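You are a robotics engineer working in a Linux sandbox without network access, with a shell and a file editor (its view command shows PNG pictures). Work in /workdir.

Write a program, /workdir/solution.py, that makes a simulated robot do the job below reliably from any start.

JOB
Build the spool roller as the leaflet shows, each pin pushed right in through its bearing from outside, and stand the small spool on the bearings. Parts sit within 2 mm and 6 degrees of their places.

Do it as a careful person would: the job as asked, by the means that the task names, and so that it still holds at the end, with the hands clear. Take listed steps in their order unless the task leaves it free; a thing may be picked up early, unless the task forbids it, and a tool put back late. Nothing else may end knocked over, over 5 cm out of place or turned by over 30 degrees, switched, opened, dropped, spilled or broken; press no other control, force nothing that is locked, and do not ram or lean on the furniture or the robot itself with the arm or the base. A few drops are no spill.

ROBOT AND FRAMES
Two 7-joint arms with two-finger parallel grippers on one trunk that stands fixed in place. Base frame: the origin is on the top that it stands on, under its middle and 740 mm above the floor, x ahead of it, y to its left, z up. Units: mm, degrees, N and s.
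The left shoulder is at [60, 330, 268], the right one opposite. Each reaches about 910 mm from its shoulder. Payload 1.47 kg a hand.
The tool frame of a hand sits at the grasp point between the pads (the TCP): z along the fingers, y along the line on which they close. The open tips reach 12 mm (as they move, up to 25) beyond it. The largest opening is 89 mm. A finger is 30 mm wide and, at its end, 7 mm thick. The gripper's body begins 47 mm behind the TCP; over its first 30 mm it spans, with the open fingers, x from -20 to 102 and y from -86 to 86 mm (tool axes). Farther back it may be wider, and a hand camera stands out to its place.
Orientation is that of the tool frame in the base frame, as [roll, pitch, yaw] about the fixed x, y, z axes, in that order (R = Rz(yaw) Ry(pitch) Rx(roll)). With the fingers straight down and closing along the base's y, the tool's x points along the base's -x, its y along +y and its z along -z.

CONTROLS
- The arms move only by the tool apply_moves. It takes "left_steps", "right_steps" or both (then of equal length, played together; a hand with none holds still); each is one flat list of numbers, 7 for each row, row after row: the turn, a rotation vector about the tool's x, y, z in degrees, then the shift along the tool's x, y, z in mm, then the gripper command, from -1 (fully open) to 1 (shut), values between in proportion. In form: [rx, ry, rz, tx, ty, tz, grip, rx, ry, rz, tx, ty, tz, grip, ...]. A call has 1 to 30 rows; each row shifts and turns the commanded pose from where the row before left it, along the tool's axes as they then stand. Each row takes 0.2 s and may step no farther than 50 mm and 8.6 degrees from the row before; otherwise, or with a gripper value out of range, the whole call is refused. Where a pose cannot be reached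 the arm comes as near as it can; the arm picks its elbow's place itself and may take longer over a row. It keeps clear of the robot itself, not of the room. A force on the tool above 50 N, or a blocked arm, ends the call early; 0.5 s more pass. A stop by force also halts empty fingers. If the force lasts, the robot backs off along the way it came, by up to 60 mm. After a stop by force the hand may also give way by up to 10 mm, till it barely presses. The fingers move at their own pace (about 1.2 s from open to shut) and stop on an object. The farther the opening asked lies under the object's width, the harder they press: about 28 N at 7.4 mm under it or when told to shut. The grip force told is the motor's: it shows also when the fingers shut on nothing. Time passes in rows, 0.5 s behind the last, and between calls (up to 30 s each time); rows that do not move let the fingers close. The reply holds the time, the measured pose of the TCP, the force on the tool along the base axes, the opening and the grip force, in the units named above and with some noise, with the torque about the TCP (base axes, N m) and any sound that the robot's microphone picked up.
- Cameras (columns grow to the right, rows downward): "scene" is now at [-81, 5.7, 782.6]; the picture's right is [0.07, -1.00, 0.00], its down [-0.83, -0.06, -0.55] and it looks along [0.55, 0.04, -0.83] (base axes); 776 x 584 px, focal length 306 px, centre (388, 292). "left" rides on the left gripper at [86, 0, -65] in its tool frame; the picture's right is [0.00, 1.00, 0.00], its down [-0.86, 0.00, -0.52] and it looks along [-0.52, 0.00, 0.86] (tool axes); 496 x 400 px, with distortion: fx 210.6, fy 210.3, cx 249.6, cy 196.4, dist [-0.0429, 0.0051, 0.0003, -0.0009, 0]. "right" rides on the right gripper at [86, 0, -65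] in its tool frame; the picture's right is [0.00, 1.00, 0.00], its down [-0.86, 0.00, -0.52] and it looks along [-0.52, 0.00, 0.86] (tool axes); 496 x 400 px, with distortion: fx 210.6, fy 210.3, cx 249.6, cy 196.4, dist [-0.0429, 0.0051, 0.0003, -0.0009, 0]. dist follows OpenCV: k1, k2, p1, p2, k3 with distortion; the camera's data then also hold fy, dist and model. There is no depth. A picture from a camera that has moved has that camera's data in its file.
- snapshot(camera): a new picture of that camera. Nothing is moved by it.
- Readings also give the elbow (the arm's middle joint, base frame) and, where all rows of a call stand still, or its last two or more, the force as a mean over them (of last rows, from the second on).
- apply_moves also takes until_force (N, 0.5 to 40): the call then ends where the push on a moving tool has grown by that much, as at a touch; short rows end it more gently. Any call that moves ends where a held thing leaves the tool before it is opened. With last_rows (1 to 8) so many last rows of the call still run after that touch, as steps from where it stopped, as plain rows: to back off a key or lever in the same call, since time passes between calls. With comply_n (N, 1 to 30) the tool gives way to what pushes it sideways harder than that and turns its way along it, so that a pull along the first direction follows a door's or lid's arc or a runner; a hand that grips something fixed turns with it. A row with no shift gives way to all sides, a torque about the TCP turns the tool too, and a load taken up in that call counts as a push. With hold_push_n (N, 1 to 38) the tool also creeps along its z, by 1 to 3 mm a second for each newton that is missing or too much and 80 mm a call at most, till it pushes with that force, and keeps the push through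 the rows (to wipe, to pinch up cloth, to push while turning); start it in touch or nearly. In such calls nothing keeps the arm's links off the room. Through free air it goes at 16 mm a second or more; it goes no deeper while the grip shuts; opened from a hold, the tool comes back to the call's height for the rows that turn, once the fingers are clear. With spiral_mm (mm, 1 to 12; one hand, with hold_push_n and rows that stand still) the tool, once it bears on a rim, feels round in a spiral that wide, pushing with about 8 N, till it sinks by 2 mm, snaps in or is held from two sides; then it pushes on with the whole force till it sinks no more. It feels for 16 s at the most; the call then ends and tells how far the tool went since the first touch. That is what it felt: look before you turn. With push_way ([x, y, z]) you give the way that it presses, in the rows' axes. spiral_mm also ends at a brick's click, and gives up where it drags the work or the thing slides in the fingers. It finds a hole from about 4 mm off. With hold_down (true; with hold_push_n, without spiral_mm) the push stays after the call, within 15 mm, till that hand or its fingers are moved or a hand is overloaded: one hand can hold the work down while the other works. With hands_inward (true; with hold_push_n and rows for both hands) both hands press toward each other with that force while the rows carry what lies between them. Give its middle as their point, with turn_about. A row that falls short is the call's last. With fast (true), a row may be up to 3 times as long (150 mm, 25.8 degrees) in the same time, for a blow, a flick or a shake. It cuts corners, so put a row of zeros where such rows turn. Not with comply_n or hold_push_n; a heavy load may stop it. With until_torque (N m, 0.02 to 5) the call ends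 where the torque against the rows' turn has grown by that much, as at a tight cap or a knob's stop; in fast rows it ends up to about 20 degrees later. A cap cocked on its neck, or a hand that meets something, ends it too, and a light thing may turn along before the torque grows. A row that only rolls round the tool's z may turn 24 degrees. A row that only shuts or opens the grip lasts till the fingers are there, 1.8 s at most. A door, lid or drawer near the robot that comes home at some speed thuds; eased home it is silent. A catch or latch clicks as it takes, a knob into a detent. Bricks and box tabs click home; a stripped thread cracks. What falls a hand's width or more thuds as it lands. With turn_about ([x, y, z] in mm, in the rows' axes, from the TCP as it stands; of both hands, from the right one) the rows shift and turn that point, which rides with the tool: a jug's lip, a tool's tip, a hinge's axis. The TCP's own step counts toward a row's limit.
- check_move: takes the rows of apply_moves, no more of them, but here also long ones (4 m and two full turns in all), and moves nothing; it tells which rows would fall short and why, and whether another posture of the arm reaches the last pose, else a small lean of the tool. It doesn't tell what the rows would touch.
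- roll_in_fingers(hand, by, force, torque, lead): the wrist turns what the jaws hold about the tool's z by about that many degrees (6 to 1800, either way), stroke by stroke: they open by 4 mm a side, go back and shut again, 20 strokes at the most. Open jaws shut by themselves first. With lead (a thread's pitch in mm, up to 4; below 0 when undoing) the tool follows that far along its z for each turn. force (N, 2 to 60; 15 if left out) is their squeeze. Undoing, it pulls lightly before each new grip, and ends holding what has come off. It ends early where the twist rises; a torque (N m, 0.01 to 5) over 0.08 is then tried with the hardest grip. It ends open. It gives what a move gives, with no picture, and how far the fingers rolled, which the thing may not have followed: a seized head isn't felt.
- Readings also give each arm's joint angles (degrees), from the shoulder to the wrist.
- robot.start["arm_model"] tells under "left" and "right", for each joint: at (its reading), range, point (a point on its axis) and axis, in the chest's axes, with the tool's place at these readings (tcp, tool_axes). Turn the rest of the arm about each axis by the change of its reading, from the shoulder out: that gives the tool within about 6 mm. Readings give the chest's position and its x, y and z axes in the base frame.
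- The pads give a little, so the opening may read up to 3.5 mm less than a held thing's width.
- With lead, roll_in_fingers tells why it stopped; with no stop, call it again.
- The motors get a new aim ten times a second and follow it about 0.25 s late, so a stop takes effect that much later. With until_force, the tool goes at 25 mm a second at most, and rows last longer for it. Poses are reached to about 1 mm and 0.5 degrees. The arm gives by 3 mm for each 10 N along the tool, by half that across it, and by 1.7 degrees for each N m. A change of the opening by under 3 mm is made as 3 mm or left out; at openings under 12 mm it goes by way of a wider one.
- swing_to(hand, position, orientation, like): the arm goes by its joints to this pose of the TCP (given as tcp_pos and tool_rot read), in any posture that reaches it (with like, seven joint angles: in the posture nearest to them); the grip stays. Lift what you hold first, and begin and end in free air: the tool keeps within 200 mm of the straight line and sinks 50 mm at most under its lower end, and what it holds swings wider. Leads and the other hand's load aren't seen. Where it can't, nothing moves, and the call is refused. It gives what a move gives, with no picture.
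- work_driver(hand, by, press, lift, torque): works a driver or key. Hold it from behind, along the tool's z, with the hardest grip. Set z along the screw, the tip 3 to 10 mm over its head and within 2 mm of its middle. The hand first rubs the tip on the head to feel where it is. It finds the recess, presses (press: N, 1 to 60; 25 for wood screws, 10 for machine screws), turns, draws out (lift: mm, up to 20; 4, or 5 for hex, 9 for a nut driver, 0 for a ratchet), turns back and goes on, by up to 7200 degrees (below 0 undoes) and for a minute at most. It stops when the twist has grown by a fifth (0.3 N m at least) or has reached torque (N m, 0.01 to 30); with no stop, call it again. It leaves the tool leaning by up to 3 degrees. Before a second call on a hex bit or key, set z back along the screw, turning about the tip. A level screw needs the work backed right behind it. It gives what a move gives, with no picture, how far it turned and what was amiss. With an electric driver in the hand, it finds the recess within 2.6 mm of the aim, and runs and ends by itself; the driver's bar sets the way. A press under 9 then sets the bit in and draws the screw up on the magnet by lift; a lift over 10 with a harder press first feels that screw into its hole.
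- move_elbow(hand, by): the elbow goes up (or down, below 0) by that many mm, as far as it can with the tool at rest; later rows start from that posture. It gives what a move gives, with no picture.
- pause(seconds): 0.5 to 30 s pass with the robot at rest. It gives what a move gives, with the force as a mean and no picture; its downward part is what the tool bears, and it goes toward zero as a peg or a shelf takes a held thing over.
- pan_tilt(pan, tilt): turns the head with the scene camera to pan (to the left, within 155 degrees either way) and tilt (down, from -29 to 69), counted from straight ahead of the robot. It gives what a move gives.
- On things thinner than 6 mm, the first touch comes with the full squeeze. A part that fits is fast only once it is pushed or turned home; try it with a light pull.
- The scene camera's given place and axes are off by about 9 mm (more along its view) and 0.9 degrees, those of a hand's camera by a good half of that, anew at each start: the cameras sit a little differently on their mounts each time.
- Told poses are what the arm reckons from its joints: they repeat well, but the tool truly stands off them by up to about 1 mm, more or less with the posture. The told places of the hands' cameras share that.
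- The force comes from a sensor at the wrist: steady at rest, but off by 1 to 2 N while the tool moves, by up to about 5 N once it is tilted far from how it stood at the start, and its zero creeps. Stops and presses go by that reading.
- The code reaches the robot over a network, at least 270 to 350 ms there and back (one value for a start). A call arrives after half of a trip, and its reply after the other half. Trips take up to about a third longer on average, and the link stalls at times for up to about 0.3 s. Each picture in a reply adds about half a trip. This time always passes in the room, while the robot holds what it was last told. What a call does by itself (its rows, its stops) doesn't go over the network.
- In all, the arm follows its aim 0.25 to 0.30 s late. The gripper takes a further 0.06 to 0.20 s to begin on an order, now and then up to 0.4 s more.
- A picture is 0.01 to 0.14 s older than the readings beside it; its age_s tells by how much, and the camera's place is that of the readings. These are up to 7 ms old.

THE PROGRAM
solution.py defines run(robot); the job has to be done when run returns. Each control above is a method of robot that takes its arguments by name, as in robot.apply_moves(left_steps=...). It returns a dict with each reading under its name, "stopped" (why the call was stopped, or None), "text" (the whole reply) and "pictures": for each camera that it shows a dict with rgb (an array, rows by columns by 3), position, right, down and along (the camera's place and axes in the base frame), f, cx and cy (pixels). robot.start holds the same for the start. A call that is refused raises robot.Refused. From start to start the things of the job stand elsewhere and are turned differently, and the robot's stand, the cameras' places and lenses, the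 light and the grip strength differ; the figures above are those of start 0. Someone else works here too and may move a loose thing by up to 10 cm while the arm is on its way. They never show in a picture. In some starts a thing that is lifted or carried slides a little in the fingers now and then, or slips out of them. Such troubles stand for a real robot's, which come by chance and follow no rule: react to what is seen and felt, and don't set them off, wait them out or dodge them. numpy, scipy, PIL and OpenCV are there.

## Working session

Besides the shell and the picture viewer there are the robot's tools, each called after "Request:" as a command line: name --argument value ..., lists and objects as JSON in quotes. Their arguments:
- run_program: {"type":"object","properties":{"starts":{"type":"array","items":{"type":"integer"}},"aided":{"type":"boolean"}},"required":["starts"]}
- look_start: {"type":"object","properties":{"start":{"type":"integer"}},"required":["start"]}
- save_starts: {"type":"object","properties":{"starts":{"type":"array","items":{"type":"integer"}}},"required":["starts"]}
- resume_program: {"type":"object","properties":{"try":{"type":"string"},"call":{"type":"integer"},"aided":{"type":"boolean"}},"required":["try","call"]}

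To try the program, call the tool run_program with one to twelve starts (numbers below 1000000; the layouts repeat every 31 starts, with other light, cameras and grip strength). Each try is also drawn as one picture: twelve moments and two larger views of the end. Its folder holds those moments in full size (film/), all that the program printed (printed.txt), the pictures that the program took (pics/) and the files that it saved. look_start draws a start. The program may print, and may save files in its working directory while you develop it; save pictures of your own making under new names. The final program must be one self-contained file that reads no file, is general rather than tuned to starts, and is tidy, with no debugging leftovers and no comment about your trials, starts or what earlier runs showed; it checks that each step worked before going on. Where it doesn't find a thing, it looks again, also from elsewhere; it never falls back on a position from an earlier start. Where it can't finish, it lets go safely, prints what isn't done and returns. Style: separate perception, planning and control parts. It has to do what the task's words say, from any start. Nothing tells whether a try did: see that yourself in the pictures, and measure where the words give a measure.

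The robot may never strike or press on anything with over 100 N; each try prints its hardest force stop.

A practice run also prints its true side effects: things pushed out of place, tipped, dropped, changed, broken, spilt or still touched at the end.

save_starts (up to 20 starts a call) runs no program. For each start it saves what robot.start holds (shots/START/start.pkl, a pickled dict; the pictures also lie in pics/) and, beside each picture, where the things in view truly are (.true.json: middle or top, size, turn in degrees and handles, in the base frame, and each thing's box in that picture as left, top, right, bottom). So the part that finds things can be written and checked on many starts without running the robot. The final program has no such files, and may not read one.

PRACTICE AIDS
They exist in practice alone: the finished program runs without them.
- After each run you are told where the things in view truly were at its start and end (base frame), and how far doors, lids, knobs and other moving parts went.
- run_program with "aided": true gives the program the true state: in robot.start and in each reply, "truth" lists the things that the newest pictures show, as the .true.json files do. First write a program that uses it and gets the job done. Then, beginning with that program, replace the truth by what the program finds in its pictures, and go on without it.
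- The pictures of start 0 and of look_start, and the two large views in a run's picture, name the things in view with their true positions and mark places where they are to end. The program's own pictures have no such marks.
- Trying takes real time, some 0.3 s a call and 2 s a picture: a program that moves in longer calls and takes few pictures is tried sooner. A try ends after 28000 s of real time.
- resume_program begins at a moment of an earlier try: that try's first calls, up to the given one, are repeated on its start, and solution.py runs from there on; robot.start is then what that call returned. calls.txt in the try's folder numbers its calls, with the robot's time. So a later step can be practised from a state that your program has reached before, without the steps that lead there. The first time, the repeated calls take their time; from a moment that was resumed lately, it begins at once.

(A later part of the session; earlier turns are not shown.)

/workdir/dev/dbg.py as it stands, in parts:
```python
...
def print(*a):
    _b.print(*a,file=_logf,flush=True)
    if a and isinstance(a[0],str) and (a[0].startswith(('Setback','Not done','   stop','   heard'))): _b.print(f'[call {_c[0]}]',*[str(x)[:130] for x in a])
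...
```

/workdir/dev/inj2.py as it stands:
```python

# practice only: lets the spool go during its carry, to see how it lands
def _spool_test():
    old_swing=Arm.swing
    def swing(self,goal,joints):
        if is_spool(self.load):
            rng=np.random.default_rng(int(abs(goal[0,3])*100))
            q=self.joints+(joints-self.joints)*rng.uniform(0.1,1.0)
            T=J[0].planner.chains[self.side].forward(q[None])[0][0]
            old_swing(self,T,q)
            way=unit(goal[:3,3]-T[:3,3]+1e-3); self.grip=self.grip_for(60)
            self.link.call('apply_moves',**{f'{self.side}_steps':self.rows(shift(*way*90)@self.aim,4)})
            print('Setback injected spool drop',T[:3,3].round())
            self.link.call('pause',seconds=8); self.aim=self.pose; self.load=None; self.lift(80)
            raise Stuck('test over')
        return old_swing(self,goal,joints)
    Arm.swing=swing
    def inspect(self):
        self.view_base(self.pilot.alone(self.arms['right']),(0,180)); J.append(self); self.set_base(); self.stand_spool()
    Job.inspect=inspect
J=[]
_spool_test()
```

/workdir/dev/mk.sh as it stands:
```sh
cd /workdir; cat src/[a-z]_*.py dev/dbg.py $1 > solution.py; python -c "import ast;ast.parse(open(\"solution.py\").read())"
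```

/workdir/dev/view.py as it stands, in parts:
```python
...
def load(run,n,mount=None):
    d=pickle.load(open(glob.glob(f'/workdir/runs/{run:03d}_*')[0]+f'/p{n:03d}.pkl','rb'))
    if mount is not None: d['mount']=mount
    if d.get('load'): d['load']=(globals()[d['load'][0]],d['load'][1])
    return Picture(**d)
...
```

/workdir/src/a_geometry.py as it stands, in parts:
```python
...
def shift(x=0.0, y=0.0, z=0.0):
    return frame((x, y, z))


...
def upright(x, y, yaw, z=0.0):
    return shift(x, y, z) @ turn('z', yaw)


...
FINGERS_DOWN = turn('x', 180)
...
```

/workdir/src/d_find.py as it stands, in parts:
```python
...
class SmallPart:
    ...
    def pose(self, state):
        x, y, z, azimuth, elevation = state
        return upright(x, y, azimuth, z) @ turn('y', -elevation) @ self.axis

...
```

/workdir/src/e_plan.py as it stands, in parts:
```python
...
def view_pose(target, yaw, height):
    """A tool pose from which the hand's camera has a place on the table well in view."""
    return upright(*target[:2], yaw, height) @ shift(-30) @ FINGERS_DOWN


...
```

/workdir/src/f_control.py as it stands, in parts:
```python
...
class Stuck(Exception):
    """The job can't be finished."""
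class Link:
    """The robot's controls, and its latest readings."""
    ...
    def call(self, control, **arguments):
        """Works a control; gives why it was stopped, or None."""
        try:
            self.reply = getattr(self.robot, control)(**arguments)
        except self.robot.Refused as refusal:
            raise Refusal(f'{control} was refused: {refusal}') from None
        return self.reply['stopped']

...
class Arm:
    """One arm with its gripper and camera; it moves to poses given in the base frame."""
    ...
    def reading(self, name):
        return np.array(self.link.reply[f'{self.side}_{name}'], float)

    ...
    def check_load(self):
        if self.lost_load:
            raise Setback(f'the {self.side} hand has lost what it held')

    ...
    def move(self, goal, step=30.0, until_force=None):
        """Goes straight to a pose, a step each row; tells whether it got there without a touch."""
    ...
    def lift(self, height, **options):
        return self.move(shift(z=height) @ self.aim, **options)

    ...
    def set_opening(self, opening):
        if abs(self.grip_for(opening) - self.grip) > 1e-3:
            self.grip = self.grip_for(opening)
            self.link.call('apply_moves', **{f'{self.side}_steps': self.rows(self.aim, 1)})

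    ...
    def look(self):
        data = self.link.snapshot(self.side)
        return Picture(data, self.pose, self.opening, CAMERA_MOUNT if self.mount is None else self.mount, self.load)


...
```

View /workdir/runs/041_start135/film.png

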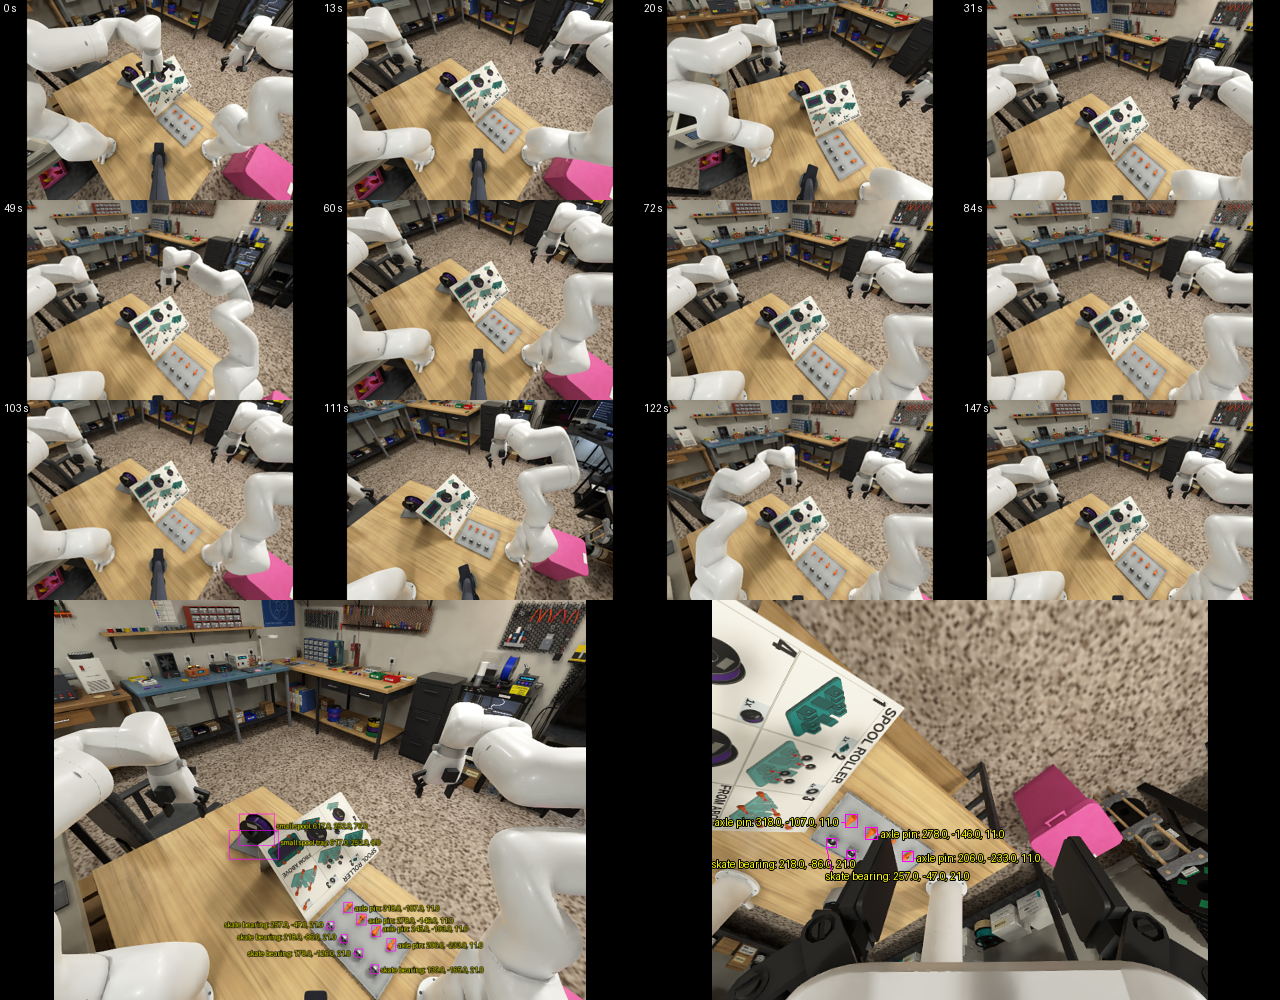

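```bash
cd /workdir; python - <<'EOF'
s=open('dev/inj2.py').read()
s=s.replace("""            self.link.call('pause',seconds=8); self.aim=self.pose; self.load=None; self.lift(80)
            raise Stuck('test over')""","""            self.set_opening(0); self.check_load()""")
open('dev/inj2.py','w').write(s)
EOF
sh dev/mk.sh dev/inj2.py
```

```text
(no output)
```

Request:
run_program --starts '[2,5,9]' --aided true

```text
start 2: the program ran to its end; ended at 649 s after 295 calls; force stops 0; side effects: none; picture: runs/047_start2/film.png
truly, at the start (base frame, mm): roller base middle [499.0, 46.0, 22.0], turned 98.0 degrees; skate bearing middle [424.0, -319.0, 21.0], turned 100.0 degrees; axle pin middle [517.0, -302.0, 11.0], turned 100.0 degrees; skate bearing middle [414.0, -264.0, 21.0], turned 100.0 degrees; axle pin middle [507.0, -247.0, 11.0], turned 100.0 degrees; skate bearing middle [404.0, -209.0, 21.0], turned 100.0 degrees; axle pin middle [487.0, -194.0, 11.0], turned 100.0 degrees; skate bearing middle [394.0, -154.0, 21.0], turned 100.0 degrees; axle pin middle [477.0, -138.0, 11.0], turned 100.0 degrees; small spool middle [452.0, 358.0, 76.0], turned 89.0 degrees; roller parts tray middle [458.0, -227.0, 9.0], turned 100.0 degrees; leaflet middle [203.0, 36.0, 133.0], turned 95.0 degrees; small spool tray middle [452.0, 358.0, 8.0], turned 89.0 degrees
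truly, at the end (base frame, mm): 
[call 72]    heard 72 heard: thud
[call 72] Setback injected spool drop [494. 242. 233.]
[call 73] Setback: the left hand has lost what it held.
[call 101] Setback: the right arm finds no way to where it is needed.
[call 113] Setback: the right arm finds no way to where it is needed.
[call 124] Setback: the right arm finds no way to where it is needed.
[call 136] Setback: the right arm finds no way to where it is needed.
[call 148] Setback: the right arm finds no way to where it is needed.
[call 159] Setback: the right arm finds no way to where it is needed.
[call 170] Setback: the right arm finds no way to where it is needed.
[call 181] Setback: the right arm finds no way to where it is needed.
[call 192] Setback: the right arm finds no way to where it is needed.
[call 203] Setback: the right arm finds no way to where it is needed.
[call 214] Setback: the right arm finds no way to where it is needed.
[call 225] Setback: the right arm finds no way to where it is needed.
[call 236] Setback: the right arm finds no way to where it is needed.
[call 244] Setback: the right arm finds no way to where it is needed.
[call 252] Setback: the right arm finds no way to where it is needed.
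[call 260] Setback: the right arm finds no way to where it is needed.
[call 268] Setback: the right arm finds no way to where it is needed.
[call 276] Setback: the right arm finds no way to where it is needed.
[call 284] Setback: the right arm finds no way to where it is needed.
[call 292] Setback: the right arm finds no way to where it is needed.
[call 292] Not done: too much went wrong. 4 bearings, 4 pins and the spool are not in place.

start 5: the program ran to its end; ended at 837 s after 529 calls; force stops 0; side effects: none; picture: runs/047_start5/film.png
truly, at the start (base frame, mm): roller base middle [472.0, -70.0, 22.0], turned 87.0 degrees; skate bearing middle [400.0, -406.0, 21.0], turned 90.0 degrees; axle pin middle [495.0, -405.0, 11.0], turned 90.0 degrees; skate bearing middle [399.0, -350.0, 21.0], turned 90.0 degrees; axle pin middle [494.0, -349.0, 11.0], turned 90.0 degrees; skate bearing middle [399.0, -294.0, 21.0], turned 90.0 degrees; axle pin middle [484.0, -294.0, 11.0], turned 90.0 degrees; skate bearing middle [398.0, -238.0, 21.0], turned 90.0 degrees; axle pin middle [483.0, -238.0, 11.0], turned 90.0 degrees; small spool middle [474.0, 215.0, 76.0], turned 54.0 degrees; roller parts tray middle [449.0, -322.0, 9.0], turned 90.0 degrees; leaflet middle [181.0, -31.0, 133.0], turned 90.0 degrees; small spool tray middle [474.0, 215.0, 8.0], turned 54.0 degrees
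truly, at the end (base frame, mm): roller base middle [562.0, -47.0, 22.0], turned 0.0 degrees; skate bearing middle [400.0, -407.0, 21.0], turned 91.0 degrees; axle pin middle [495.0, -406.0, 11.0], turned 91.0 degrees; skate bearing middle [399.0, -351.0, 21.0], turned 91.0 degrees; axle pin middle [494.0, -350.0, 11.0], turned 91.0 degrees; skate bearing middle [399.0, -295.0, 21.0], turned 91.0 degrees; axle pin middle [484.0, -294.0, 11.0], turned 91.0 degrees; skate bearing middle [398.0, -239.0, 21.0], turned 91.0 degrees; axle pin middle [483.0, -238.0, 11.0], turned 91.0 degrees; small spool middle [386.0, -112.0, 23.0], turned -73.0 degrees; roller parts tray middle [449.0, -323.0, 9.0], turned 91.0 degrees; small spool tray middle [474.0, 215.0, 8.0], turned 54.0 degrees
[call 58]    heard 58 heard: thud
[call 58] Setback injected spool drop [449.  98. 230.]
[call 59] Setback: the left hand has lost what it held.
[call 161] Setback: the spool is not seen well.
[call 261] Setback: the spool is not seen well.
[call 359] Setback: the spool is not seen well.
[call 440] Setback: the spool is not seen well.
[call 521] Setback: the spool is not seen well.
[call 526] Not done: the spool does not come to stand on the bearings. 4 bearings, 4 pins and the spool are not in place.

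start 9: the program ran to its end; ended at 309 s after 155 calls; force stops 0; side effects: none; picture: runs/047_start9/film.png
truly, at the start (base frame, mm): roller base middle [411.0, 70.0, 22.0], turned 68.0 degrees; skate bearing middle [144.0, -151.0, 21.0], turned 38.0 degrees; axle pin middle [203.0, -226.0, 11.0], turned 38.0 degrees; skate bearing middle [188.0, -117.0, 21.0], turned 38.0 degrees; axle pin middle [247.0, -192.0, 11.0], turned 38.0 degrees; skate bearing middle [232.0, -82.0, 21.0], turned 38.0 degrees; axle pin middle [284.0, -149.0, 11.0], turned 38.0 degrees; skate bearing middle [276.0, -48.0, 21.0], turned 38.0 degrees; axle pin middle [329.0, -115.0, 11.0], turned 38.0 degrees; small spool middle [661.0, 231.0, 76.0], turned 35.0 degrees; leaflet middle [274.0, 238.0, 133.0], turned 78.0 degrees; roller parts tray middle [241.0, -139.0, 9.0], turned 38.0 degrees; small spool tray middle [661.0, 231.0, 8.0], turned 35.0 degrees
truly, at the end (base frame, mm): roller base middle [469.0, 42.0, 22.0], turned 1.0 degrees; skate bearing middle [144.0, -151.0, 21.0], turned 38.0 degrees; axle pin middle [203.0, -226.0, 11.0], turned 38.0 degrees; skate bearing middle [188.0, -117.0, 21.0], turned 38.0 degrees; axle pin middle [247.0, -192.0, 11.0], turned 38.0 degrees; skate bearing middle [232.0, -82.0, 21.0], turned 38.0 degrees; axle pin middle [284.0, -149.0, 11.0], turned 38.0 degrees; skate bearing middle [276.0, -48.0, 21.0], turned 38.0 degrees; axle pin middle [329.0, -115.0, 11.0], turned 38.0 degrees; small spool middle [515.0, 119.0, 47.0], turned 6.0 degrees; leaflet middle [274.0, 238.0, 133.0], turned 78.0 degrees; small spool tray middle [661.0, 232.0, 8.0], turned 35.0 degrees
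[call 49]    stop 49 stopped in row 7 (left hand): the held thing left the tool; the commanded pose is now the measured one
[call 49] Setback: the left hand did not get there: stopped in row 7 (left hand): the held thing left the tool; the commanded pose is now th
[call 74]    heard 74 heard: thud
[call 74] Setback injected spool drop [572. 176. 239.]
[call 75] Setback: the left hand has lost what it held.
[call 81] Setback: the right arm finds no way to where it is needed.
[call 85] Setback: the right arm finds no way to where it is needed.
[call 89] Setback: the right arm finds no way to where it is needed.
[call 93] Setback: the right arm finds no way to where it is needed.
[call 97] Setback: the right arm finds no way to where it is needed.
[call 101] Setback: the right arm finds no way to where it is needed.
[call 105] Setback: the right arm finds no way to where it is needed.
[call 109] Setback: the right arm finds no way to where it is needed.
[call 113] Setback: the right arm finds no way to where it is needed.
[call 117] Setback: the right arm finds no way to where it is needed.
[call 121] Setback: the right arm finds no way to where it is needed.
[call 125] Setback: the right arm finds no way to where it is needed.
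[call 129] Setback: the right arm finds no way to where it is needed.
[call 133] Setback: the right arm finds no way to where it is needed.
[call 137] Setback: the right arm finds no way to where it is needed.
[call 141] Setback: the right arm finds no way to where it is needed.
[call 145] Setback: the right arm finds no way to where it is needed.
[call 149] Setback: the right arm finds no way to where it is needed.
[call 153] Setback: the right arm finds no way to where it is needed.
[call 153] Not done: too much went wrong. 4 bearings, 4 pins and the spool are not in place.
```

```bash
cd /workdir; cat > dev/probe.py <<'EOF'

def run(robot):
    link=Link(robot); arm=Arm(link,'left')
    st=_pk.load(open('/workdir/shots/2/start.pkl','rb')) if False else robot.start
    c=np.array([484,175.])
    def go(T): 
        link.call('swing_to',hand='left',position=T[:3,3].tolist(),orientation=Rotation.from_matrix(T[:3,:3]).as_euler('xyz',degrees=True).tolist()); arm.aim=T
    go(view_pose(c,0,150)); arm.set_opening(89); arm.look()
    go(view_pose(c,90,150)); arm.look()
    T=upright(*c,0,85)@FINGERS_DOWN; go(T); arm.set_opening(0)
    ok=arm.move(shift(z=-45)@T,step=3,until_force=4); _b.print('probe',ok,arm.pose[:3,3].round(1))
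    arm.move(T)
    T=upright(*c,0,85)@shift(y=45)@FINGERS_DOWN; arm.move(T); arm.set_opening(62)
    ok=arm.move(shift(z=-43)@T,step=3,until_force=4); _b.print('down',ok,arm.pose[:3,3].round(1))
    arm.set_opening(0); _b.print('opening',arm.opening,arm.reading('ft_force')); arm.look()
    arm.lift(60,step=10); link.call('pause',seconds=2); _b.print('lifted',arm.opening,arm.reading('ft_force'),arm.reading('torque'),arm.pose[:3,3]); arm.look()
EOF
sh dev/mk.sh dev/probe.py; grep -v "route\|mount" runs/047_start2/log.txt | sed -n 14,40p | cut -c1-130;  grep -v "route\|mount" runs/047_start9/log.txt | sed -n 10,40p | cut -c1-130
```

```text
== fetch_spool [] t 110.0 call 57
   [p15] SPOOL_KIND 0.40 0.78 [447.97 355.83  78.74   0.34   0.31  84.64]
   [p15] SPOOL_KIND 0.74 0.89 [452.53 357.05  74.76  -0.04  -0.02  88.94]
   [p16] SPOOL_KIND 0.74 0.89 [452.63 356.99  74.58  -0.14  -0.15  88.91]
   [p16] grasp [ 0.12  0.32 -0.12 -0.32 -0.2   0.01] 46.00 [-0.3  0.1  0.5]
   heard 72 heard: thud
Setback injected spool drop [494. 242. 233.]
Setback: the left hand has lost what it held.
== recover [] t 144.2 call 73
== survey [] t 148.7 call 75
   [p17] spool 0.38 [169.   101.    75.5    0.     0.   100.29]
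   [p18] spool 0.29 [318.5  122.    75.5    0.     0.   146.26]
   [p19] spool 0.39 [165.25 102.75  75.5    0.     0.    99.1 ]
   [p20] spool 0.32 [323.5 120.   75.5   0.    0.   20. ]
   [p21] spool 0.51 [272.    44.62  75.5    0.     0.    40.61]
   [p22] spool 0.70 [434.   136.    75.5    0.     0.   101.21]
   [p23] BASE_KIND 0.87 0.99 [ 504.     -0.24    1.4     0.57    0.72 -164.75]
   [p24] BASE_KIND 0.81 0.99 [ 503.81   -0.19    1.3     0.32    0.76 -164.85]
   [p24] work pose -inf 12.10 [503.81  24.81   0.     0.     0.   -45.  ]
== move_base [[-60.14886549463711]] t 184.6 call 101
Setback: the right arm finds no way to where it is needed.
== recover [] t 184.6 call 101
== survey [] t 189.7 call 102
   [p25] leaflet 0.57 [183.33  29.21   0.     0.     0.    89.85]
   [p25] base 0.90 [495.    -6.88   0.     0.     0.    16.71]
   [p26] leaflet 0.81 [ 171.88 -447.      0.      0.      0.    134.93]
   [p27] BASE_KIND 0.77 0.99 [ 503.78   -0.08    1.41    0.17    0.82 -164.85]
   [p8] BASE_KIND 0.85 1.00 [410.82  69.9    0.4   -0.17   0.19  67.68]
   [p8] grasp [ 0.49  0.05 -0.11 -0.06  0.04 -0.32] 62.00 [-0.4 -0.1  0.3]
== stand_spool [] t 73.4 call 37
== fetch_spool [] t 73.4 call 37
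   [p9] SPOOL_KIND 0.84 0.89 [661.07 231.27  75.4   -0.08  -0.05  34.83]
   [p10] SPOOL_KIND 0.82 0.89 [660.78 231.2   75.16  -0.11  -0.03  34.94]
   [p10] grasp [ 0.13 -0.05  0.35  0.12  0.1   0.04] 46.10 [-0.3  0.4 -0.3]
   stop 49 stopped in row 7 (left hand): the held thing left the tool; the commanded pose is now the measured one
Setback: the left hand did not get there: stopped in row 7 (left hand): the held thing left the tool; the commanded pose is now th
== recover [] t 97.8 call 49
== survey [] t 102.5 call 51
   [p11] spool 0.72 [640.38 213.88  75.5    0.     0.    33.43]
   [p12] BASE_KIND 0.85 0.99 [469.23  45.37   0.37   0.1    0.24  -0.11]
== stand_spool [] t 113.1 call 59
== fetch_spool [] t 113.1 call 59
   [p13] SPOOL_KIND 0.80 0.89 [660.71 232.34  75.37  -0.03  -0.04  34.8 ]
   [p14] SPOOL_KIND 0.81 0.89 [660.66 232.25  74.99  -0.05  -0.01  34.85]
   [p14] grasp [ 0.32 -0.17 -0.01  0.05 -0.1  -0.05] 46.10 [ 0.1  0.  -0.4]
   heard 74 heard: thud
Setback injected spool drop [572. 176. 239.]
Setback: the left hand has lost what it held.
== recover [] t 144.7 call 75
== survey [] t 149.2 call 77
   [p15] spool 0.82 [472.    91.25  75.5    0.     0.   109.84]
Setback: the right arm finds no way to where it is needed.
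== recover [] t 154.2 call 81
== survey [] t 157.8 call 82
   [p16] leaflet 0.77 [271.33 221.71   0.     0.     0.    79.4 ]
   [p16] base 0.95 [467.34  28.75   0.     0.     0.     1.19]
Setback: the right arm finds no way to where it is needed.
== recover [] t 160.5 call 85
```

Request:
resume_program --try "046_start2" --call 56 --aided true

```text
start 2: the program ran to its end; ended at 161 s after 21 calls; force stops 0; side effects: sr spool is still touched; picture: runs/048_start2/film.png
truly, at the start (base frame, mm): roller base middle [499.0, 46.0, 22.0], turned 98.0 degrees; skate bearing middle [424.0, -319.0, 21.0], turned 100.0 degrees; axle pin middle [517.0, -302.0, 11.0], turned 100.0 degrees; skate bearing middle [414.0, -264.0, 21.0], turned 100.0 degrees; axle pin middle [507.0, -247.0, 11.0], turned 100.0 degrees; skate bearing middle [404.0, -209.0, 21.0], turned 100.0 degrees; axle pin middle [487.0, -194.0, 11.0], turned 100.0 degrees; skate bearing middle [394.0, -154.0, 21.0], turned 100.0 degrees; axle pin middle [477.0, -138.0, 11.0], turned 100.0 degrees; small spool middle [452.0, 358.0, 76.0], turned 89.0 degrees; roller parts tray middle [458.0, -227.0, 9.0], turned 100.0 degrees; leaflet middle [203.0, 36.0, 133.0], turned 95.0 degrees; small spool tray middle [452.0, 358.0, 8.0], turned 89.0 degrees
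truly, at the end (base frame, mm): roller base middle [498.0, 45.0, 22.0], turned 180.0 degrees; skate bearing middle [424.0, -319.0, 21.0], turned 100.0 degrees; axle pin middle [517.0, -302.0, 11.0], turned 100.0 degrees; skate bearing middle [414.0, -264.0, 21.0], turned 100.0 degrees; axle pin middle [507.0, -247.0, 11.0], turned 100.0 degrees; skate bearing middle [404.0, -209.0, 21.0], turned 100.0 degrees; axle pin middle [487.0, -194.0, 11.0], turned 100.0 degrees; skate bearing middle [394.0, -154.0, 21.0], turned 100.0 degrees; axle pin middle [477.0, -138.0, 11.0], turned 100.0 degrees; small spool middle [483.0, 175.0, 82.0], turned 20.0 degrees; small spool tray middle [452.0, 357.0, 8.0], turned 89.0 degrees; leaflet middle [203.0, 36.0, 133.0], turned 95.0 degrees; roller parts tray middle [458.0, -227.0, 9.0], turned 100.0 degrees
probe True [484.2 174.7  40. ]
down True [483.7 220.   41.4]
opening 47.6 [ 0.4 -0.5 -0.1]
lifted 48.0 [ 0.7  0.3 -3.2] [0.11 0.11 0.  ] [483.3 220.  101.3]
```

```bash
cd /workdir; wc -l src/*; cat src/a_geometry.py src/b_models.py
```

```text
   166 src/a_geometry.py
   122 src/b_models.py
   196 src/c_picture.py
   462 src/d_find.py
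   435 src/e_plan.py
   225 src/f_control.py
   621 src/g_job.py
  2227 total
"""Builds the spool roller: four bearings into the forks, four pins through them, the spool on top.

Parts of this file: geometry, part models, perception, planning, control, the job.
Lengths are mm, angles degrees, forces N; a pose is a 4 x 4 matrix in the robot's base frame.
"""
import itertools
from collections import Counter, namedtuple
from contextlib import contextmanager, suppress
from functools import cached_property

import cv2
import numpy as np
from numpy.linalg import inv, norm
from scipy.spatial.transform import Rotation


# ======================================================================================
# Geometry
# ======================================================================================

def frame(position=(0, 0, 0), rotation=None):
    pose = np.eye(4)
    pose[:3, 3] = position
    if rotation is not None:
        pose[:3, :3] = rotation
    return pose


def shift(x=0.0, y=0.0, z=0.0):
    return frame((x, y, z))


def turn(axis, angle):
    return frame(rotation=Rotation.from_euler(axis, angle, degrees=True).as_matrix())


def twist(six):
    """The pose given by a shift and a rotation vector."""
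    return frame(six[:3], Rotation.from_rotvec(six[3:], degrees=True).as_matrix())


def rotation_vector(pose):
    return Rotation.from_matrix(pose[:3, :3]).as_rotvec(degrees=True)


def upright(x, y, yaw, z=0.0):
    return shift(x, y, z) @ turn('z', yaw)


def heading(pose):
    return float(np.degrees(np.arctan2(pose[1, 0], pose[0, 0])))


def wrap(angle, period=360.0):
    return (angle + period / 2) % period - period / 2


def moved(pose, points):
    return np.asarray(points, float) @ pose[:3, :3].T + pose[:3, 3]


def apart(a, b):
    """How far two poses stand from each other."""
    return float(norm(a[:3, 3] - b[:3, 3]))


def unit(vectors):
    return vectors / np.maximum(norm(vectors, axis=-1, keepdims=True), 1e-9)


FINGERS_DOWN = turn('x', 180)


class Shape:
    """A union of convex solids, with the edges by which it is recognised in a picture."""

    def __init__(self):
        self.normals, self.offsets, self.first_plane = np.zeros((0, 3)), np.zeros(0), []
        self.edges, self.corners = np.zeros((0, 4, 3)), []

    def loft(self, a, b, edges='abs'):
        """Adds the solid between two rings; edges picks those of ring a, ring b and the sides."""
        middle = (a.mean(0) + b.mean(0)) / 2
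        next_a, next_b = np.roll(a, -1, 0), np.roll(b, -1, 0)

        def outward(normal, point):
            return unit(normal) * np.sign(((point - middle) * normal).sum(-1, keepdims=True))

        sides = outward(np.cross(next_b - a, b - next_a), (a + b) / 2)
        cap_a = outward(np.cross(a - a.mean(0), next_a - a.mean(0)).sum(0), a[0])
        cap_b = outward(np.cross(b - b.mean(0), next_b - b.mean(0)).sum(0), b[0])
        self.first_plane.append(len(self.normals))
        self.normals = np.vstack([self.normals, cap_a, cap_b, sides])
        self.offsets = np.r_[self.offsets, cap_a @ a[0], cap_b @ b[0], (sides * a).sum(1)]
        self.corners.append(np.vstack([a, b]))
        kinds = {'a': (a, next_a, cap_a, sides), 'b': (b, next_b, cap_b, sides),
                 's': (a, b, np.roll(sides, 1, 0), sides)}
        for kind in edges:
            self.edges = np.vstack([self.edges, np.stack(np.broadcast_arrays(*kinds[kind]), 1)])
        return self

    def prism(self, outline, axis, start, end, edges='abs', mirror=(1, 1, 1)):
        return self.loft(ring(outline, axis, start) * mirror, ring(outline, axis, end) * mirror, edges)

    def box(self, xs, ys, zs, edges='abs'):
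        return self.prism(rectangle(xs, ys), 2, zs[0], zs[1], edges)

    def mark(self, loop, normal):
        """Adds a closed line on a face, such as the rim of a hole."""
        line = np.broadcast_arrays(loop, np.roll(loop, -1, 0), np.array(normal, float), np.zeros(3))
        self.edges = np.vstack([self.edges, np.stack(line, 1)])
        return self

    def wire(self, count):
        """Points along all edges."""
        return np.linspace(self.edges[:, 0], self.edges[:, 1], count).reshape(-1, 3)

    def lowest(self, pose):
        return float(moved(pose, np.vstack(self.corners))[:, 2].min())

    def hides(self, eye, points):
        """Which points the shape hides from the eye."""
        rate = (points - eye) @ self.normals.T
        reach = (self.offsets - 0.12 - self.normals @ eye) / np.where(abs(rate) < 1e-9, 1e-9, rate)
        enter = np.maximum.reduceat(np.where(rate < 0, reach, -1e9), self.first_plane, axis=1)
        leave = np.minimum.reduceat(np.where(rate >= 0, reach, 1e9), self.first_plane, axis=1)
        return ((enter < leave) & (enter < 1) & (leave > 0)).any(1)

    def edge_points(self, eye, spacing, outline_only=False):
        """Points on the edges that the eye sees, and the edges' directions there."""
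        a, b, face0, face1 = self.edges.transpose(1, 0, 2)
        front0, front1 = ((eye - a) * face0).sum(1) > 0, ((eye - a) * face1).sum(1) > 0
        crease = front0 & front1 & ((face0 * face1).sum(1) < 0.8)
        used = np.flatnonzero((front0 != front1) | crease)
        counts = np.maximum(1, np.round(norm(b - a, axis=1)[used] / spacing)).astype(int)
        index = np.repeat(used, counts)
        share = np.concatenate([[]] + [(np.arange(n) + 0.5) / n for n in counts])
        points = a[index] + share[:, None] * (b - a)[index]
        outward = (face0 + face1)[index]
        if outline_only:
            sight = unit(points - eye)
            aside = unit(outward - sight * (outward * sight).sum(1, keepdims=True))
            seen = ~self.hides(eye, eye + 3 * (points + 0.5 * aside - eye))
        else:
            seen = ~self.hides(eye, points + 0.25 * outward)
        return points[seen], unit(b - a)[index][seen]


def arc(x, y, radius, start, end, count):
    angles = np.radians(np.linspace(start, end, count))
    return list(zip(x + radius * np.cos(angles), y + radius * np.sin(angles)))


def circle(x, y, radius, count, phase=0.0):
    return arc(x, y, radius, phase, phase + 360 - 360 / count, count)


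def rectangle(xs, ys):
    return [(xs[0], ys[0]), (xs[1], ys[0]), (xs[1], ys[1]), (xs[0], ys[1])]


def ring(outline, axis, level):
    """A flat outline set at a level along an axis."""
    return np.insert(np.array(outline, float), axis, level, axis=1)


# ======================================================================================
# Part models
# ======================================================================================
# Roller base: origin on the table under its middle, x along its length, y along the pins.
FORK_X, SLOT_Y, FORK_FACE_Y = 40.0, 21.0, 33.0
PLATE_TOP, AXLE_Z, CHEEK_TOP, TAB_TOP = 9.0, 26.0, 33.8, 44.0
FORKS = list(itertools.product((-1, 1), (-1, 1)))
# Bearing: origin in its middle, y along its axis.
BEARING_RADIUS, BEARING_WIDTH, BEARING_REST_Z = 11.0, 7.0, 21.0
# Pin: origin on its axis where head and shaft meet, x toward the tip.
HEAD_LENGTH, HEAD_WIDTH, SHAFT_LENGTH, SHAFT_WIDTH, PIN_REST_Z = 14.0, 15.0, 24.0, 7.6, 11.5
# Spool: origin in its middle, y along its axis.
SPOOL_RADIUS, SPOOL_WIDTH, SPOOL_REST_Z = 70.0, 46.0, 75.5
SPOOL_SEATED_Z = AXLE_Z + np.sqrt((SPOOL_RADIUS + BEARING_RADIUS) ** 2 - FORK_X ** 2)
# Parts tray: origin on the table under its middle, x along the rows, y toward the bearings' pockets.
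TRAY_FLOOR, TRAY_RIM = 4.0, 9.0
POCKETS = [shift(x, 50, BEARING_REST_Z) for x in (84, 28, -28, -84)]
RESTS = [upright(x, -40, 90 * np.sign(x), PIN_REST_Z) for x in (84, 28, -28, -84)]
# Gripper, in the tool frame.
FULL_OPENING, FINGER_HALF_WIDTH, PAD_REACH = 89.0, 15.0, 23.5
CAMERA_MOUNT = frame((86, 0, -65), Rotation.from_euler('xyz', (-31.15, 0, 90), degrees=True).as_matrix())


def base_shape():
    plate = [point for k, (sx, sy) in enumerate(((1, 1), (-1, 1), (-1, -1), (1, -1)))
             for point in arc(sx * 62.8, sy * 30.8, 12.2, 90 * k, 90 * k + 90, 6)]
    shape = Shape().prism(plate, 2, 6.2, 7.0, 'b')
    cheek = ([(27.2, 7), (52.85, 7)] + arc(48.85, CHEEK_TOP - 4, 4, 0, 90, 5)
             + arc(31.2, CHEEK_TOP - 4, 4, 90, 180, 5))
    for sx, sy in FORKS:
        mirror = (sx, sy, 1)
        shape.prism(cheek, 1, 9, 17, mirror=mirror).prism(cheek, 1, 25.1, 32.9, mirror=mirror)
        shape.prism(rectangle((27.2, 52.85), (7, 22.9)), 1, 16.5, 25.6, 's', mirror)
    tab = [(24.6, 7), (31.05, 7), (31.05, TAB_TOP), (28.8, TAB_TOP), (24.6, 36.2)]
    for sy in (-1, 1):
        shape.prism(tab, 0, -12, 12, mirror=(1, sy, 1))
    return shape


def bearing_shape():
    shape = Shape().prism(circle(0, 0, BEARING_RADIUS, 32), 1, -BEARING_WIDTH / 2, BEARING_WIDTH / 2)
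    for side, seal_rim in itertools.product((-1, 1), (6.0, 9.6)):
        shape.mark(ring(circle(0, 0, seal_rim, 24), 1, side * BEARING_WIDTH / 2), (0, side, 0))
    return shape


def pocketed_bearing_shape():
    shape = bearing_shape()
    for side in (-1, 1):
        shape.box((-13, 13), (side * 4, side * 7), (TRAY_FLOOR - BEARING_REST_Z, -3.3), 'b')
        shape.box((side * 11.5, side * 14.5), (-4, 4), (TRAY_FLOOR - BEARING_REST_Z, -3.3), 'b')
    return shape


def pin_shape():
    shaft = circle(0, 0, SHAFT_WIDTH / 2, 24)
    shape = Shape().prism(circle(0, 0, 8.0, 8, 22.5), 0, 0.2 - HEAD_LENGTH, 0)
    shape.prism(shaft, 0, -0.5, SHAFT_LENGTH - 2.35, 'bs')
    return shape.loft(ring(shaft, 0, SHAFT_LENGTH - 2.35), ring(circle(0, 0, 2, 24), 0, SHAFT_LENGTH), 'bs')


def spool_shape():
    shape = Shape().prism(circle(0, 0, 58.4, 48), 1, -18.7, 18.7)
    for side in (-1, 1):
        shape.prism(circle(0, 0, SPOOL_RADIUS, 60), 1, side * 19, side * SPOOL_WIDTH / 2)
    return shape


def tray_shape():
    shape = Shape().box((-130, 130), (-100, 100), (0, TRAY_FLOOR), '')
    for side in (-1, 1):
        shape.box((-130, 130), (side * 96, side * 100), (0, TRAY_RIM), 'ab')
        shape.box((side * 126, side * 130), (-100, 100), (0, TRAY_RIM), 'ab')
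    return shape.mark(ring(rectangle((-125.8, 125.8), (-95.8, 95.8)), 2, TRAY_FLOOR), (0, 0, 1))


def leaflet_shape():
    shape = Shape().prism([(-96.5, 0), (-92, 0), (55, 263), (52, 265)], 0, -210, 210)
    shape.box((-210, 210), (-94, 96.5), (0, 2), 'b')
    for x in (-140, 140):
        shape.prism([(-93, 0), (96, 0), (15, 235)], 0, x - 1, x + 1, '')
    return shape


def tip_reach(opening):
    """How far the finger tips reach beyond the TCP; they swing on links as they open."""
    return -31.3 + float(np.sqrt(54.85 ** 2 - (opening / 2 - 8.9) ** 2))


def finger_shape(opening):
    inner, tip, shape = opening / 2 + 0.2, tip_reach(opening), Shape()
    for side in (-1, 1):
        shape.box((-14.75, 14.75), (side * inner, side * (inner + 7)), (tip - 32, tip), 'bs')
        shape.box((-7.8, 7.8), (side * (inner + 6), side * (inner + 13.6)), (tip - 32, tip - 10.4), 'bs')
    return shape


def gripper_screen(opening, margin):
    """All of the gripper that stands in its own camera's view, grown by a margin."""
    inner, tip, shape = opening / 2 - margin, tip_reach(opening) + margin, Shape()
    for side in (-1, 1):
        shape.box((-15 - margin, 15 + margin), (side * inner, side * (inner + 7 + 2 * margin)), (-60, tip))
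        shape.box((-8 - margin, 8 + margin), (side * inner, side * (inner + 14 + 2 * margin)), (-60, tip - 10))
    links = [(side * (inner + out), z) for side, order in ((1, 1), (-1, -1))
             for out, z in ((20, tip - 38), (50, -44), (50, -62))[::order]]
    return shape.prism(links, 0, -16, 16).box((-40, 40), (-52, 52), (-62, -43))


BASE, BEARING, PIN, SPOOL = base_shape(), bearing_shape(), pin_shape(), spool_shape()
TRAY, LEAFLET, POCKETED_BEARING = tray_shape(), leaflet_shape(), pocketed_bearing_shape()


def bearing_seat(fork):
    """A bearing's place in a fork, in the base's frame."""
    return shift(fork[0] * FORK_X, fork[1] * SLOT_Y, AXLE_Z)


def pin_seat(fork):
    """A pin's place in a fork, in the base's frame."""
    return upright(fork[0] * FORK_X, fork[1] * FORK_FACE_Y, -90 * fork[1], AXLE_Z)
```

```bash
cd /workdir; cat src/c_picture.py
```

```text
# ======================================================================================
# Perception: pictures and model fitting
# ======================================================================================

WOOD_TINT = (0.15, 0.32)
TABLE_MIDDLE = Shape().box((150, 650), (-350, 350), (-1, 0))


def before_camera(corners, near=15.0):
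    """The corners of that part of a convex solid which lies in front of the camera."""
    if corners[:, 2].min() > near:
        return corners
    front, behind = corners[corners[:, 2] > near][:, None], corners[corners[:, 2] <= near]
    cuts = front + (behind - front) * (front[..., 2:] - near) / (front[..., 2:] - behind[:, 2:])
    return np.vstack([front[:, 0], cuts.reshape(-1, 3)])


class Picture:
    """A picture with its camera's pose; of a hand camera also with the tool's pose and opening."""

    def __init__(self, data, tool=None, opening=None, mount=None, load=None):
        self.rgb, self.tool, self.opening, self.load = data['rgb'], tool, opening, load
        self.smooth = cv2.GaussianBlur(self.rgb.astype(np.float32), (0, 0), 0.6)
        self.size = np.array(self.rgb.shape[1::-1])
        self.focal = np.array([data['f'], data.get('fy', data['f'])])
        self.centre = np.array([data['cx'], data['cy']]) - 0.5
        self.lens = np.array(data.get('dist', np.zeros(5)), float)
        if tool is None:
            self.pose = frame(data['position'], np.array([data['right'], data['down'], data['along']]).T)
        else:
            self.pose = tool @ mount

    def pixels(self, points):
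        """Where points given in the camera's frame show."""
        x, y = np.moveaxis(points[..., :2] / np.maximum(points[..., 2:], 1.0), -1, 0)
        k1, k2, p1, p2, k3 = self.lens
        r2 = x * x + y * y
        near = np.minimum(r2, 4.0)
        gain = 1 + near * (k1 + near * (k2 + near * k3))
        bent = np.stack([x * gain + 2 * p1 * x * y + p2 * (r2 + 2 * x * x),
                         y * gain + 2 * p2 * x * y + p1 * (r2 + 2 * y * y)], -1)
        return np.clip(bent * self.focal + self.centre, -5000, 5000)

    def project(self, points):
        return self.pixels(moved(inv(self.pose), points))

    def on_level(self, pixels, z):
        """The points at height z that show at these pixels."""
        flat = ((np.asarray(pixels, float) - self.centre) / self.focal).reshape(-1, 1, 2)
        flat = cv2.undistortPoints(flat, np.eye(3), self.lens).reshape(-1, 2)
        rays = np.c_[flat, np.ones(len(flat))] @ self.pose[:3, :3].T
        return self.pose[:3, 3] + rays * ((z - self.pose[2, 3]) / np.minimum(rays[:, 2:], -1e-3))

    def holds(self, pixels, border=4):
        return ((pixels >= border) & (pixels < self.size - 1 - border)).all(-1)

    def sample(self, image, pixels, smooth=cv2.INTER_LINEAR):
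        return cv2.remap(image, pixels.astype(np.float32), None, smooth, borderMode=cv2.BORDER_REPLICATE)

    def silhouette(self, shape, pose):
        mask, view = np.zeros(self.rgb.shape[:2], np.uint8), inv(self.pose) @ pose
        solids = [before_camera(moved(view, solid)) for solid in shape.corners]
        corners = np.round(self.pixels(np.vstack(solids)) * 8).astype(np.int32)
        for solid in np.split(corners, np.cumsum([len(solid) for solid in solids[:-1]], dtype=int)):
            if len(solid):
                cv2.fillConvexPoly(mask, cv2.convexHull(solid), 1, shift=3)
        return mask.view(bool)

    def screens(self, margin=1.5):
        """What of the hand and its load stands in the view, as (shape, pose) pairs."""
        if self.tool is None:
            return []
        load = [] if self.load is None else [(self.load[0], self.tool @ self.load[1])]
        return [(gripper_screen(self.opening, margin), self.tool)] + load

    def free_of(self, screens=()):
        """The pixels that neither the hand nor these (shape, pose) pairs cover."""
        mask = np.ones(self.rgb.shape[:2], bool)
        for screen in self.screens() + list(screens):
            mask &= ~self.silhouette(*screen)
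        return mask

    @cached_property
    def colours(self):
        """Masks of the colours that matter, judged against the table's wood to undo a colour cast."""
        red, green, blue = np.moveaxis(np.log(self.smooth + 8), 2, 0)
        redness, yellowness, light = red - green, green - blue, self.smooth.max(2)
        wood = (redness > -0.02) & (redness < 0.34) & (yellowness > 0.18) & (yellowness < 0.6) & (light > 70)
        wood &= self.silhouette(TABLE_MIDDLE, np.eye(4))
        usual = 180
        if wood.sum() > 2000:
            redness = redness + np.clip(WOOD_TINT[0] - np.median(redness[wood]), -0.1, 0.03)
            yellowness = yellowness + np.clip(WOOD_TINT[1] - np.median(yellowness[wood]), -0.1, 0.04)
            usual = np.median(light[wood])
        glaring = (light > 215) & (redness > 0.17) & (redness > 0.7 * yellowness) | (light > 250) & (redness > 0.25)
        orange = ((redness > 0.34) | glaring) & (yellowness > 0.16) & (light > 65)
        light = light / usual
        return {'teal': (redness < -0.28) & (abs(yellowness) < 0.35),
                'orange': orange,
                'purple': (yellowness < -0.35) & (redness > 0.1) & (blue > red),
                'grey': (yellowness < 0.085) & (yellowness > -0.3) & (abs(redness) < 0.2) & (light > 0.3),
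                'cream': (yellowness >= 0.085) & (yellowness <= 0.2) & (abs(redness) < 0.2) & (light > 0.3),
                'black': (light < 0.36) & (redness > -0.25),
                'wood': (abs(redness - 0.14) < 0.18) & (yellowness > 0.2) & (light > 0.3) & ~orange}

    @cached_property
    def brightness(self):
        return np.log(cv2.GaussianBlur(self.rgb.max(2).astype(np.float32), (0, 0), 0.4) + 15)

    @cached_property
    def orangeness(self):
        return cv2.GaussianBlur(self.colours['orange'].astype(np.float32), (0, 0), 0.8)

    def mask(self, names):
        return np.any([self.colours[name] for name in names.split()], 0)

    def find_edges(self, pixels, normals, reach):
        """Along each normal, the offset to the likeliest edge, and that edge's strength."""
        offsets = np.arange(-reach - 1, reach + 1.01, 0.5)
        lines = pixels[:, None] + offsets[None, :, None] * normals[:, None]
        along = normals[:, None, ::-1] * (-1, 1)
        profile = sum(self.sample(self.smooth, lines + k * along, cv2.INTER_CUBIC) for k in (-1, 0, 1)) / 3
        slope, offsets = norm(profile[:, 2:] - profile[:, :-2], axis=2), offsets[1:-1]
        peak = (slope[:, 1:-1] >= slope[:, 2:]) & (slope[:, 1:-1] > slope[:, :-2])
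        merit = peak * np.sqrt(slope[:, 1:-1]) * np.exp(-(offsets[1:-1] / reach) ** 2)
        rows, best = np.arange(len(pixels)), merit.argmax(1) + 1
        before, top, after = slope[rows, best - 1], slope[rows, best], slope[rows, best + 1]
        fine = 0.25 * (before - after) / np.minimum(before - 2 * top + after, -1e-6)
        return offsets[best] + fine, top * (merit.max(1) > 0)


class Sighting:
    """A shape in a picture; place gives its pose in the camera's frame from the fitted values."""

    def __init__(self, picture, shape, place, screens=(), spacing=1.0, outline_only=False):
        self.picture, self.shape, self.place = picture, shape, place
        self.screens, self.spacing, self.outline_only = screens, spacing, outline_only
        self.expected, self.support = 0, 0.0

    def match(self, values, reach):
        """Pairs the shape's visible edge points with edges of the picture."""
        picture, pose = self.picture, self.place(values)
        points, ways = self.shape.edge_points(inv(pose)[:3, 3], self.spacing, self.outline_only)
        pixels = picture.pixels(moved(pose, points))
        normals = unit(picture.pixels(moved(pose, points + 0.1 * ways)) - pixels)[:, ::-1] * (1, -1)
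        seen = picture.holds(pixels)
        for screen, screen_pose in self.screens:
            camera = inv(screen_pose) @ picture.pose
            seen &= ~screen.hides(camera[:3, 3], moved(camera @ pose, points))
        self.points, self.normals, self.expected = points[seen], normals[seen], int(seen.sum())
        self.targets, self.weights = pixels[seen], np.zeros(self.expected)
        if self.expected:
            offsets, strength = picture.find_edges(self.targets, self.normals, reach)
            self.targets = self.targets + offsets[:, None] * self.normals
            self.weights = np.minimum(strength / 20, 1) * (strength > 4)

    def misfit(self, values):
        pixels = self.picture.pixels(moved(self.place(values), self.points))
        return ((pixels - self.targets) * self.normals).sum(1)


def fit_edges(sightings, spread, reaches):
    """The values, around zero with the given spread, that lay the shapes on the pictures' edges."""
    spread = np.array(spread, float)
    free, values = np.flatnonzero(spread), np.zeros(len(spread))
    prior = 0.5 / spread[free] ** 2

    def misfit(at):
        return np.concatenate([sighting.misfit(at) for sighting in sightings])

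    for reach in reaches:
        for sighting in sightings:
            sighting.match(values, reach)
        weights, error = np.concatenate([s.weights for s in sightings]), misfit(values)
        slopes = np.stack([misfit(values + 0.01 * np.eye(len(values))[k]) - error for k in free], 1) / 0.01
        step = np.zeros(len(free))
        for _ in range(10):
            trust = weights / (1 + ((error + slopes @ step) / max(0.35, reach / 4)) ** 2) ** 1.5
            step = -np.linalg.solve(slopes.T @ (slopes * trust[:, None]) + np.diag(prior),
                                    slopes.T @ (trust * error) + prior * values[free])
        values[free] += step
    for sighting in sightings:
        on_edge = (abs(sighting.misfit(values)) < 0.8) & (sighting.weights > 0)
        sighting.support = on_edge.sum() / max(sighting.expected, 1)
    return values


def fit_pose(picture, shape, guess, spread, reaches, screens=None, spacing=1.0):
    """A shape's pose near a guess, and the share of its edges that the picture bears out."""
    start = inv(picture.pose) @ guess
    sighting = Sighting(picture, shape, lambda v: start @ twist(v),
                        picture.screens() if screens is None else screens, spacing)
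    pose = guess @ twist(fit_edges([sighting], spread, reaches))
    return pose, (sighting.support if sighting.expected >= 25 else 0.0)
```

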